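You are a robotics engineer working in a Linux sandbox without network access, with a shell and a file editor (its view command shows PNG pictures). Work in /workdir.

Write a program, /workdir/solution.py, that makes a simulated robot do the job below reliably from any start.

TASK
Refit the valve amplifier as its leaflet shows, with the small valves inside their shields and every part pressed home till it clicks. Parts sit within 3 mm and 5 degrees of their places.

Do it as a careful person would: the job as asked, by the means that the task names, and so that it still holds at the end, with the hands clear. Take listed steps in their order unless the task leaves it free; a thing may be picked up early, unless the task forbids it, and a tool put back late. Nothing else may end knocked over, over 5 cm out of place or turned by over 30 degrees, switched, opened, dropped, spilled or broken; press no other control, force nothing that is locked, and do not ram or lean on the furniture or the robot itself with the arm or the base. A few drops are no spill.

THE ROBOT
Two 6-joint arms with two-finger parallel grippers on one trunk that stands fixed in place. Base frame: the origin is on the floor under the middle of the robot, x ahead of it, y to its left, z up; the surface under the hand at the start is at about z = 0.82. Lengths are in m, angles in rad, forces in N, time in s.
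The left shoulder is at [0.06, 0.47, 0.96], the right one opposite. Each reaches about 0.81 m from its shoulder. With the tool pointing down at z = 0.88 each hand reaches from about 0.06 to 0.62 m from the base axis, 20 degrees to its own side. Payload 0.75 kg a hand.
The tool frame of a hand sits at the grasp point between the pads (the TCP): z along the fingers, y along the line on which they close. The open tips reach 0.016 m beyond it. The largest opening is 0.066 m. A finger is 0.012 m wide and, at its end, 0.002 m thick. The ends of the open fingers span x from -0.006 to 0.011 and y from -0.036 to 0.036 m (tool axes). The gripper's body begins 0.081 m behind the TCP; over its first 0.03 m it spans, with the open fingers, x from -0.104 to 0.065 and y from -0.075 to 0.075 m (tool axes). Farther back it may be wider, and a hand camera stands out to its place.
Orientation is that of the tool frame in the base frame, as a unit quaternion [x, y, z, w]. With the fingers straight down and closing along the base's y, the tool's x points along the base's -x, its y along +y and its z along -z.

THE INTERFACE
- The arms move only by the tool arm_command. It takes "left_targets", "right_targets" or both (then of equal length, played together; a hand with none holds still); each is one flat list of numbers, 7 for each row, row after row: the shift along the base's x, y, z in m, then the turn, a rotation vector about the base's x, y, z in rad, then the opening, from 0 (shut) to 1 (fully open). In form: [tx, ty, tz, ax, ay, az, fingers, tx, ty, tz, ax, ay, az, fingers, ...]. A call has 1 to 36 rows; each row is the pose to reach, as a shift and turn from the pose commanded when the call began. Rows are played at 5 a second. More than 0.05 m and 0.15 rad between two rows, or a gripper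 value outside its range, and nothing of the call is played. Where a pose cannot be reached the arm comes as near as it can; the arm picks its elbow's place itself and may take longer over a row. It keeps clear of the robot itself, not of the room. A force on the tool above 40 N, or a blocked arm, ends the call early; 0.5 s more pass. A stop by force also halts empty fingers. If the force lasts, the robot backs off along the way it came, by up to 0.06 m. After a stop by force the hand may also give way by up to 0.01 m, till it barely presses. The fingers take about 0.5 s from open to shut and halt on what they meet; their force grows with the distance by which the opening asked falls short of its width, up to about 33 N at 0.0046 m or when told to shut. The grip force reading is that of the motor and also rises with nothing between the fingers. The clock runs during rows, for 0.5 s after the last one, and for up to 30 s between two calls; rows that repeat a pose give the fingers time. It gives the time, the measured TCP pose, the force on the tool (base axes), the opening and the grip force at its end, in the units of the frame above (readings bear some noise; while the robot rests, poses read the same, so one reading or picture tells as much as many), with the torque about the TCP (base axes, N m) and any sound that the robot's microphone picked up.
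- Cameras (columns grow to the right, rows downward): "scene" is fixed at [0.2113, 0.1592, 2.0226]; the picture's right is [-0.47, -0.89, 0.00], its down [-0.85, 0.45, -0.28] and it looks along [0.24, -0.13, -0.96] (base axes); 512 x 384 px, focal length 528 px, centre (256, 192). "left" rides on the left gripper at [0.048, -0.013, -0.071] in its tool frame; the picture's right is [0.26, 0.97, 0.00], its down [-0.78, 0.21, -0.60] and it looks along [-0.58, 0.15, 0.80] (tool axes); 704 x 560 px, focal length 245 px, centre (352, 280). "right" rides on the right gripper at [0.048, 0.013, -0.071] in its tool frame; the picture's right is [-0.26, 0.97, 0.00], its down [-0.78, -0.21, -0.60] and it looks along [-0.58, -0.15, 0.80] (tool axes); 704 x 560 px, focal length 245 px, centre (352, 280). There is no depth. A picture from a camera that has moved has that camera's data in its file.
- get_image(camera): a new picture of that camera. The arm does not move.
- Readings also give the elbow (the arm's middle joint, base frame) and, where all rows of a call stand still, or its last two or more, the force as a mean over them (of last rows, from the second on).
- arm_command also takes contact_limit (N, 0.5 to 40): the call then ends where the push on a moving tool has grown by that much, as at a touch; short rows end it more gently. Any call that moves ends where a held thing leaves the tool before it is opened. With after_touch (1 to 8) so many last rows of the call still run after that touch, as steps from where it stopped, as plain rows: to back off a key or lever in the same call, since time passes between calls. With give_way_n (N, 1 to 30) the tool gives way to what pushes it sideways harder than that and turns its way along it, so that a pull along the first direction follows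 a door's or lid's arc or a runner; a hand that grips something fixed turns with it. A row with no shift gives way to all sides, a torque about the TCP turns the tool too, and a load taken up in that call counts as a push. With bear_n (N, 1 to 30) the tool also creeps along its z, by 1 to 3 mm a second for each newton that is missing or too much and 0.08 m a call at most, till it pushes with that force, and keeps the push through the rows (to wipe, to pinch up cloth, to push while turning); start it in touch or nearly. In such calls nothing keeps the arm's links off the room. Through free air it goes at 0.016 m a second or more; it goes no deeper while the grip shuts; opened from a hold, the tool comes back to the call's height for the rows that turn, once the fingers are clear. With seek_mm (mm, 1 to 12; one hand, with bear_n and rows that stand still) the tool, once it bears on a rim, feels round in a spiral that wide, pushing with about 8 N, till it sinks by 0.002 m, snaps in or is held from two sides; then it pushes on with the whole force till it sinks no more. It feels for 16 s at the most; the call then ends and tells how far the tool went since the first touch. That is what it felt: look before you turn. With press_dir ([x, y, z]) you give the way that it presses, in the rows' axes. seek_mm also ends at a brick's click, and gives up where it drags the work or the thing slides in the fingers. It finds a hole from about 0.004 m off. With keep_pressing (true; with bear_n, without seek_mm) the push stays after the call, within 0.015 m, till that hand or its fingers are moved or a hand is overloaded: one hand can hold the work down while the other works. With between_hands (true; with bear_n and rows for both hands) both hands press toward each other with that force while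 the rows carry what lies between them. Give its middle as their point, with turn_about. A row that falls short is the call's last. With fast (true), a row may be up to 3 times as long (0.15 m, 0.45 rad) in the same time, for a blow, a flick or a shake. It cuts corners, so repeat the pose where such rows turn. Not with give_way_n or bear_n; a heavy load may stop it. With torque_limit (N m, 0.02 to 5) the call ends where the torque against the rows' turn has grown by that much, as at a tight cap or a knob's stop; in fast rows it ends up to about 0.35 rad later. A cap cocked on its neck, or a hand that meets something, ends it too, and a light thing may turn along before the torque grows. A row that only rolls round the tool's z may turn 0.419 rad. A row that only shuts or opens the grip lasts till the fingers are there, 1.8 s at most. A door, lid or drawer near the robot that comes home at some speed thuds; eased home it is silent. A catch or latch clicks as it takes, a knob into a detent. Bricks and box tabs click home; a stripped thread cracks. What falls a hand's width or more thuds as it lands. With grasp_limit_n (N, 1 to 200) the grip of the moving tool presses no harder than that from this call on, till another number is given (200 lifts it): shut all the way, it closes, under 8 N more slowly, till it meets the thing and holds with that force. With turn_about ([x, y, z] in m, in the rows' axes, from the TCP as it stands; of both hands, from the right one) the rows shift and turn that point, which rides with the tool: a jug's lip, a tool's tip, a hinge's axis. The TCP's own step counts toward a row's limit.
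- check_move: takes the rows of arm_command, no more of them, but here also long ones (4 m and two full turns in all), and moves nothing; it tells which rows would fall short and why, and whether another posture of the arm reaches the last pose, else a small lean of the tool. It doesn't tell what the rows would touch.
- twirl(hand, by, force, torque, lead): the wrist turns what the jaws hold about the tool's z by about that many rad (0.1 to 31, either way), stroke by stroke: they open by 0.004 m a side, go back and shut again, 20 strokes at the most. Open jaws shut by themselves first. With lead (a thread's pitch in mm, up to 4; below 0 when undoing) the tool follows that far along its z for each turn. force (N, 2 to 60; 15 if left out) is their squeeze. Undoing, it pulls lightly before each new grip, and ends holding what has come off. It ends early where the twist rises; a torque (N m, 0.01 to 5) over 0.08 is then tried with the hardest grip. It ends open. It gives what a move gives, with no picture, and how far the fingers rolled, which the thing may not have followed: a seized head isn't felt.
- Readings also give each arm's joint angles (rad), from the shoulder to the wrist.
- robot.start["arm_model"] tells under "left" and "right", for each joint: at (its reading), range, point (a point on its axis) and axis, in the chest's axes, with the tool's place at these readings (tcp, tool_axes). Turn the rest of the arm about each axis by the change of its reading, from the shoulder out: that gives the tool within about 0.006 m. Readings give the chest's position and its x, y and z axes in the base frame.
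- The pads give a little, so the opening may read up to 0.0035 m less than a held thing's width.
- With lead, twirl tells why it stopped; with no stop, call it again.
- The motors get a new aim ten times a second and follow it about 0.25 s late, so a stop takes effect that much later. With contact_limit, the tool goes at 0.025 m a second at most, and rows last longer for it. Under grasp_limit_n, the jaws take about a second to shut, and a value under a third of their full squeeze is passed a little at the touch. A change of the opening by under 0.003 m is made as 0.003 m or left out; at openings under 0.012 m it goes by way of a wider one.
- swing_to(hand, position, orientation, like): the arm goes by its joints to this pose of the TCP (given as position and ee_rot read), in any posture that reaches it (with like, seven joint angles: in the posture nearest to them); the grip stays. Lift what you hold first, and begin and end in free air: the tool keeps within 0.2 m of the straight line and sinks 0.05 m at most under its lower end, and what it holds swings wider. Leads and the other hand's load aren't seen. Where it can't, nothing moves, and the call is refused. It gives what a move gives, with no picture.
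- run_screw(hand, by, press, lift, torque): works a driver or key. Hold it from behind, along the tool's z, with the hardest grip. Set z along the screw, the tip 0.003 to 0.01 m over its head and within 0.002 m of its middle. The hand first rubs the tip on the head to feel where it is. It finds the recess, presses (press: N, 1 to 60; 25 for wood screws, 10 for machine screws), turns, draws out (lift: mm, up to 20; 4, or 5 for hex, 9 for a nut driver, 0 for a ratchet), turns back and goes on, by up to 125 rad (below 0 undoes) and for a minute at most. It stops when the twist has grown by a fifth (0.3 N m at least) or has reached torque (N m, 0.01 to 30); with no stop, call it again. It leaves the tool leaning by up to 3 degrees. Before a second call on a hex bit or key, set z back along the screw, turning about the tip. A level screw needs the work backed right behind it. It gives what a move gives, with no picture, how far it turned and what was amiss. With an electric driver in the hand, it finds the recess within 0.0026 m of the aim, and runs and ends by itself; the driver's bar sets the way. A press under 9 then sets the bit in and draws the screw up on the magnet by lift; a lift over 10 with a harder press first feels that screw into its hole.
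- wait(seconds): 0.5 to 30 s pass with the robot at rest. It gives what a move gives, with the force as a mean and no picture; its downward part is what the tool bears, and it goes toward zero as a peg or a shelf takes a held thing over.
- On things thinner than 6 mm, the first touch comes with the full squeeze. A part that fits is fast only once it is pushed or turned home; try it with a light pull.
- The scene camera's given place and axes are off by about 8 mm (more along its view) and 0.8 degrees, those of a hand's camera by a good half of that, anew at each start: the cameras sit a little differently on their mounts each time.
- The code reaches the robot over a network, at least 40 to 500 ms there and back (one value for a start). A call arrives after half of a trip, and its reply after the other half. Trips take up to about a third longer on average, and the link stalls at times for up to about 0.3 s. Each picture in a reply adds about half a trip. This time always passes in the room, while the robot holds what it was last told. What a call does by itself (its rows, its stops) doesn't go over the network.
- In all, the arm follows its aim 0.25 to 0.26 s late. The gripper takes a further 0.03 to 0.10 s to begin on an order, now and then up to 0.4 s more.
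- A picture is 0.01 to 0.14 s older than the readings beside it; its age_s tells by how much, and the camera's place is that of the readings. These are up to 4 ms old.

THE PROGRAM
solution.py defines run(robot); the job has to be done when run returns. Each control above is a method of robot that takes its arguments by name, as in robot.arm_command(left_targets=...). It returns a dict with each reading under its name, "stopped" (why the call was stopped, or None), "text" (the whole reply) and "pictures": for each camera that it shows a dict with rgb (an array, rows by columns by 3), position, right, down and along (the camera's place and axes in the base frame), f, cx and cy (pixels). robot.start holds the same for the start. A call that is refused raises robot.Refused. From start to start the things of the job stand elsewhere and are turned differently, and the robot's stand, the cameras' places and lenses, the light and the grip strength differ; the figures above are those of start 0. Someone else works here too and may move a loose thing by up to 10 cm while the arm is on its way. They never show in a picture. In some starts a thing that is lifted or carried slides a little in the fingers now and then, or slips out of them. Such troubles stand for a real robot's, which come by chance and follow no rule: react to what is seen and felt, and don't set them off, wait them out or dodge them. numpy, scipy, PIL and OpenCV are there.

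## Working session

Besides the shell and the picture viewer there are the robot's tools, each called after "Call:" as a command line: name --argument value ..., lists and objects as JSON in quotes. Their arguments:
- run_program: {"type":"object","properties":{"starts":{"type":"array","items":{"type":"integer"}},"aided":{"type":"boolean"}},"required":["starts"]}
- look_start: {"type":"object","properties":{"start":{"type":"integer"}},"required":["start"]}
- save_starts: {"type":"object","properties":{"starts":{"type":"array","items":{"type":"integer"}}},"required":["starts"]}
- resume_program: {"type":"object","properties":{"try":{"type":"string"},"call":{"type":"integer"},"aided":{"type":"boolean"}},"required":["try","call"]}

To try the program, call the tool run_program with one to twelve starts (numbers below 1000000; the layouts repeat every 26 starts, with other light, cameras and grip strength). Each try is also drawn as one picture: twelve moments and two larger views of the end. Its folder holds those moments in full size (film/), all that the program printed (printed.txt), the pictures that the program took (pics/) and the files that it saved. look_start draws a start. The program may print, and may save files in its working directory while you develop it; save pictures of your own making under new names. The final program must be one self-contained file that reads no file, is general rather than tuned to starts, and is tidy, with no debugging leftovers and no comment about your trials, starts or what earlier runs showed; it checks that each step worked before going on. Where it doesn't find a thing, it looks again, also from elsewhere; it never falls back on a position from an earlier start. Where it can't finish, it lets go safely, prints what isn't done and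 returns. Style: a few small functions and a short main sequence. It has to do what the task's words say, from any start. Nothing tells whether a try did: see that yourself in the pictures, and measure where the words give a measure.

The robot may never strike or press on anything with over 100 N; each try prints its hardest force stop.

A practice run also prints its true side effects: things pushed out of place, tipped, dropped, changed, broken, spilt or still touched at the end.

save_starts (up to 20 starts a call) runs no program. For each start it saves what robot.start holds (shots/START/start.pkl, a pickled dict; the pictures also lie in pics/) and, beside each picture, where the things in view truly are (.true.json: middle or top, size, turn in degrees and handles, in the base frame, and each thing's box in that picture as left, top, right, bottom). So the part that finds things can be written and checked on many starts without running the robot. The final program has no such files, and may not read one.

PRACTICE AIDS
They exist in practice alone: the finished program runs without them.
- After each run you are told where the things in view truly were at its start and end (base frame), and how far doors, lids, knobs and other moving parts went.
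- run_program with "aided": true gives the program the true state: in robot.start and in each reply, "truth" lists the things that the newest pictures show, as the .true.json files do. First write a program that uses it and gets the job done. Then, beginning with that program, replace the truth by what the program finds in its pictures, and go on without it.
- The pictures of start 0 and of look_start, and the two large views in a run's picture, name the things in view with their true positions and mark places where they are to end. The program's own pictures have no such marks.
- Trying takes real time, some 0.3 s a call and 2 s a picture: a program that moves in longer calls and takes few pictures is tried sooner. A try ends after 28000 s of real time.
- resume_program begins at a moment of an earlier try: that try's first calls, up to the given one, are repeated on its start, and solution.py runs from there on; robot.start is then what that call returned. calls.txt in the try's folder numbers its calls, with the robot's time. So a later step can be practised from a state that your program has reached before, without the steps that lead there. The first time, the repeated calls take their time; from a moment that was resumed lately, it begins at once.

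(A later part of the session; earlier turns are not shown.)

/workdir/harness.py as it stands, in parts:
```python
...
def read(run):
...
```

Call:
resume_program --try "038_start139" --call 404 --aided true

```text
start 139: the program ran to its end; ended at 886 s after 3 calls; force stops 0; side effects: amp can is still touched; picture: runs/042_start139/film.png
truly, at the start (base frame, m): red-based valve middle [0.562, 0.304, 0.878], turned -84.0 degrees; blue capacitor middle [0.569, 0.232, 0.861], turned -84.0 degrees; black-based valve middle [0.576, 0.161, 0.872], turned -84.0 degrees; black-based valve middle [0.519, 0.155, 0.872], turned -84.0 degrees; small valve middle [0.504, 0.298, 0.858], turned -84.0 degrees; small valve middle [0.511, 0.226, 0.858], turned -84.0 degrees; valve shield middle [0.62, -0.283, 0.852], turned -115.0 degrees; valve shield middle [0.631, -0.339, 0.87], turned -93.0 degrees; red pilot jewel middle [0.628, -0.411, 0.846], turned -93.0 degrees; cream knob middle [0.558, -0.233, 0.847], turned -60.0 degrees; brown knob middle [0.552, -0.368, 0.847], turned 55.0 degrees; brown knob middle [0.564, -0.426, 0.847], turned 119.0 degrees; padded envelope middle [0.35, -0.86, 0.827], turned -88.0 degrees; postal scale power switch middle [0.524, 0.595, 0.851], turned to -10.0 degrees (shut -10.0, open 10.0); thank-you card middle [0.58, -0.76, 0.82], turned -90.0 degrees; plastic card middle [0.65, -0.64, 0.82], turned -90.0 degrees
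truly, at the end (base frame, m): red-based valve middle [0.627, -0.03, 0.914], turned -144.0 degrees; blue capacitor middle [0.627, -0.097, 0.897], turned 78.0 degrees; black-based valve middle [0.573, -0.146, 0.907], turned 88.0 degrees; black-based valve middle [0.572, -0.077, 0.907], turned -154.0 degrees; small valve middle [0.572, -0.007, 0.893], turned -174.0 degrees; small valve middle [0.572, 0.053, 0.893], turned -44.0 degrees; valve shield middle [0.569, -0.007, 0.968], turned -131.0 degrees; valve shield middle [0.572, 0.053, 0.895], turned -134.0 degrees; red pilot jewel middle [0.628, -0.411, 0.846], turned -93.0 degrees; cream knob middle [0.558, -0.233, 0.847], turned -60.0 degrees; amplifier chassis middle [0.58, -0.055, 0.864], turned -90.0 degrees; valve board middle [0.54, 0.229, 0.829], turned -84.0 degrees; amplifier leaflet middle [0.81, -0.08, 0.953], turned -90.0 degrees; barcode scanner power switch middle [0.674, 0.29, 0.843], turned to -10.0 degrees (shut -10.0, open 10.0); barcode scanner middle [0.789, 0.23, 0.972], turned -90.0 degrees; knob board middle [0.602, -0.338, 0.829], turned -93.0 degrees
truly, parts that move: postal scale power switch turns from -10 (shut) to 10 (open) degrees: -10 at the start, -10 to -10 on the way, -10 at the end; barcode scanner power switch turns from -10 (shut) to 10 (open) degrees: -10 at the start, -10 to -10 on the way, -10 at the end; impulse sealer timer dial turns from 0 (shut) to 120 (open) degrees: 0 at the start, 0 to 0 on the way, 0 at the end; impulse sealer arm turns from -48 (shut) to 0 (open) degrees: -48 at the start, -48 to -48 on the way, -48 at the end; tape gun tape roll turns from 0 (shut) to 360 (open) degrees: 0 at the start, 0 to 0 on the way, 0 at the end
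amplifier chassis (0.58, -0.055, 0.864) tilt 0
amplifier leaflet (0.81, -0.08, 0.953) tilt 0
barcode scanner (0.789, 0.23, 0.972) tilt 0
black-based valve (0.572, -0.077, 0.907) tilt 0
black-based valve (0.573, -0.146, 0.907) tilt 1
blue capacitor (0.627, -0.097, 0.897) tilt 0
red-based valve (0.627, -0.03, 0.914) tilt 0
small valve (0.572, -0.007, 0.893) tilt 0
small valve (0.572, 0.053, 0.893) tilt 0
valve shield (0.569, -0.007, 0.968) tilt 0
valve shield (0.572, 0.053, 0.895) tilt 0
```

```bash
cd /workdir && cp v/solution_037.py solution.py && cmp solution.py runs/039_start149/solution.py && echo restored
```

```text
restored
```

```bash
cd /workdir && for d in runs/038_start* runs/039_start*; do cmp solution.py $d/solution.py && echo "$d same"; done; python -c "import ast;ast.parse(open('solution.py').read());print('parses')"; tail -12 solution.py
```

```text
runs/038_start138 same
runs/038_start139 same
runs/038_start140 same
runs/038_start141 same
runs/038_start142 same
runs/038_start143 same
runs/039_start144 same
runs/039_start145 same
runs/039_start146 same
runs/039_start147 same
runs/039_start148 same
runs/039_start149 same
parses

def run(robot):
    crew = attempt(2, Crew, robot)
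    if crew is None:
        return print("Nothing is done.")
    attempt(12, work, crew)
    attempt(3, empty_hands, crew)
    for step, (kind, _) in enumerate(LEAFLET):
        if step not in crew.bench.done:
            print("Not done: the", kind.name, "is not in its place.")
        elif step in crew.bench.silent:
            print("Not sure: the", kind.name, "is in its place but gave no click.")
```

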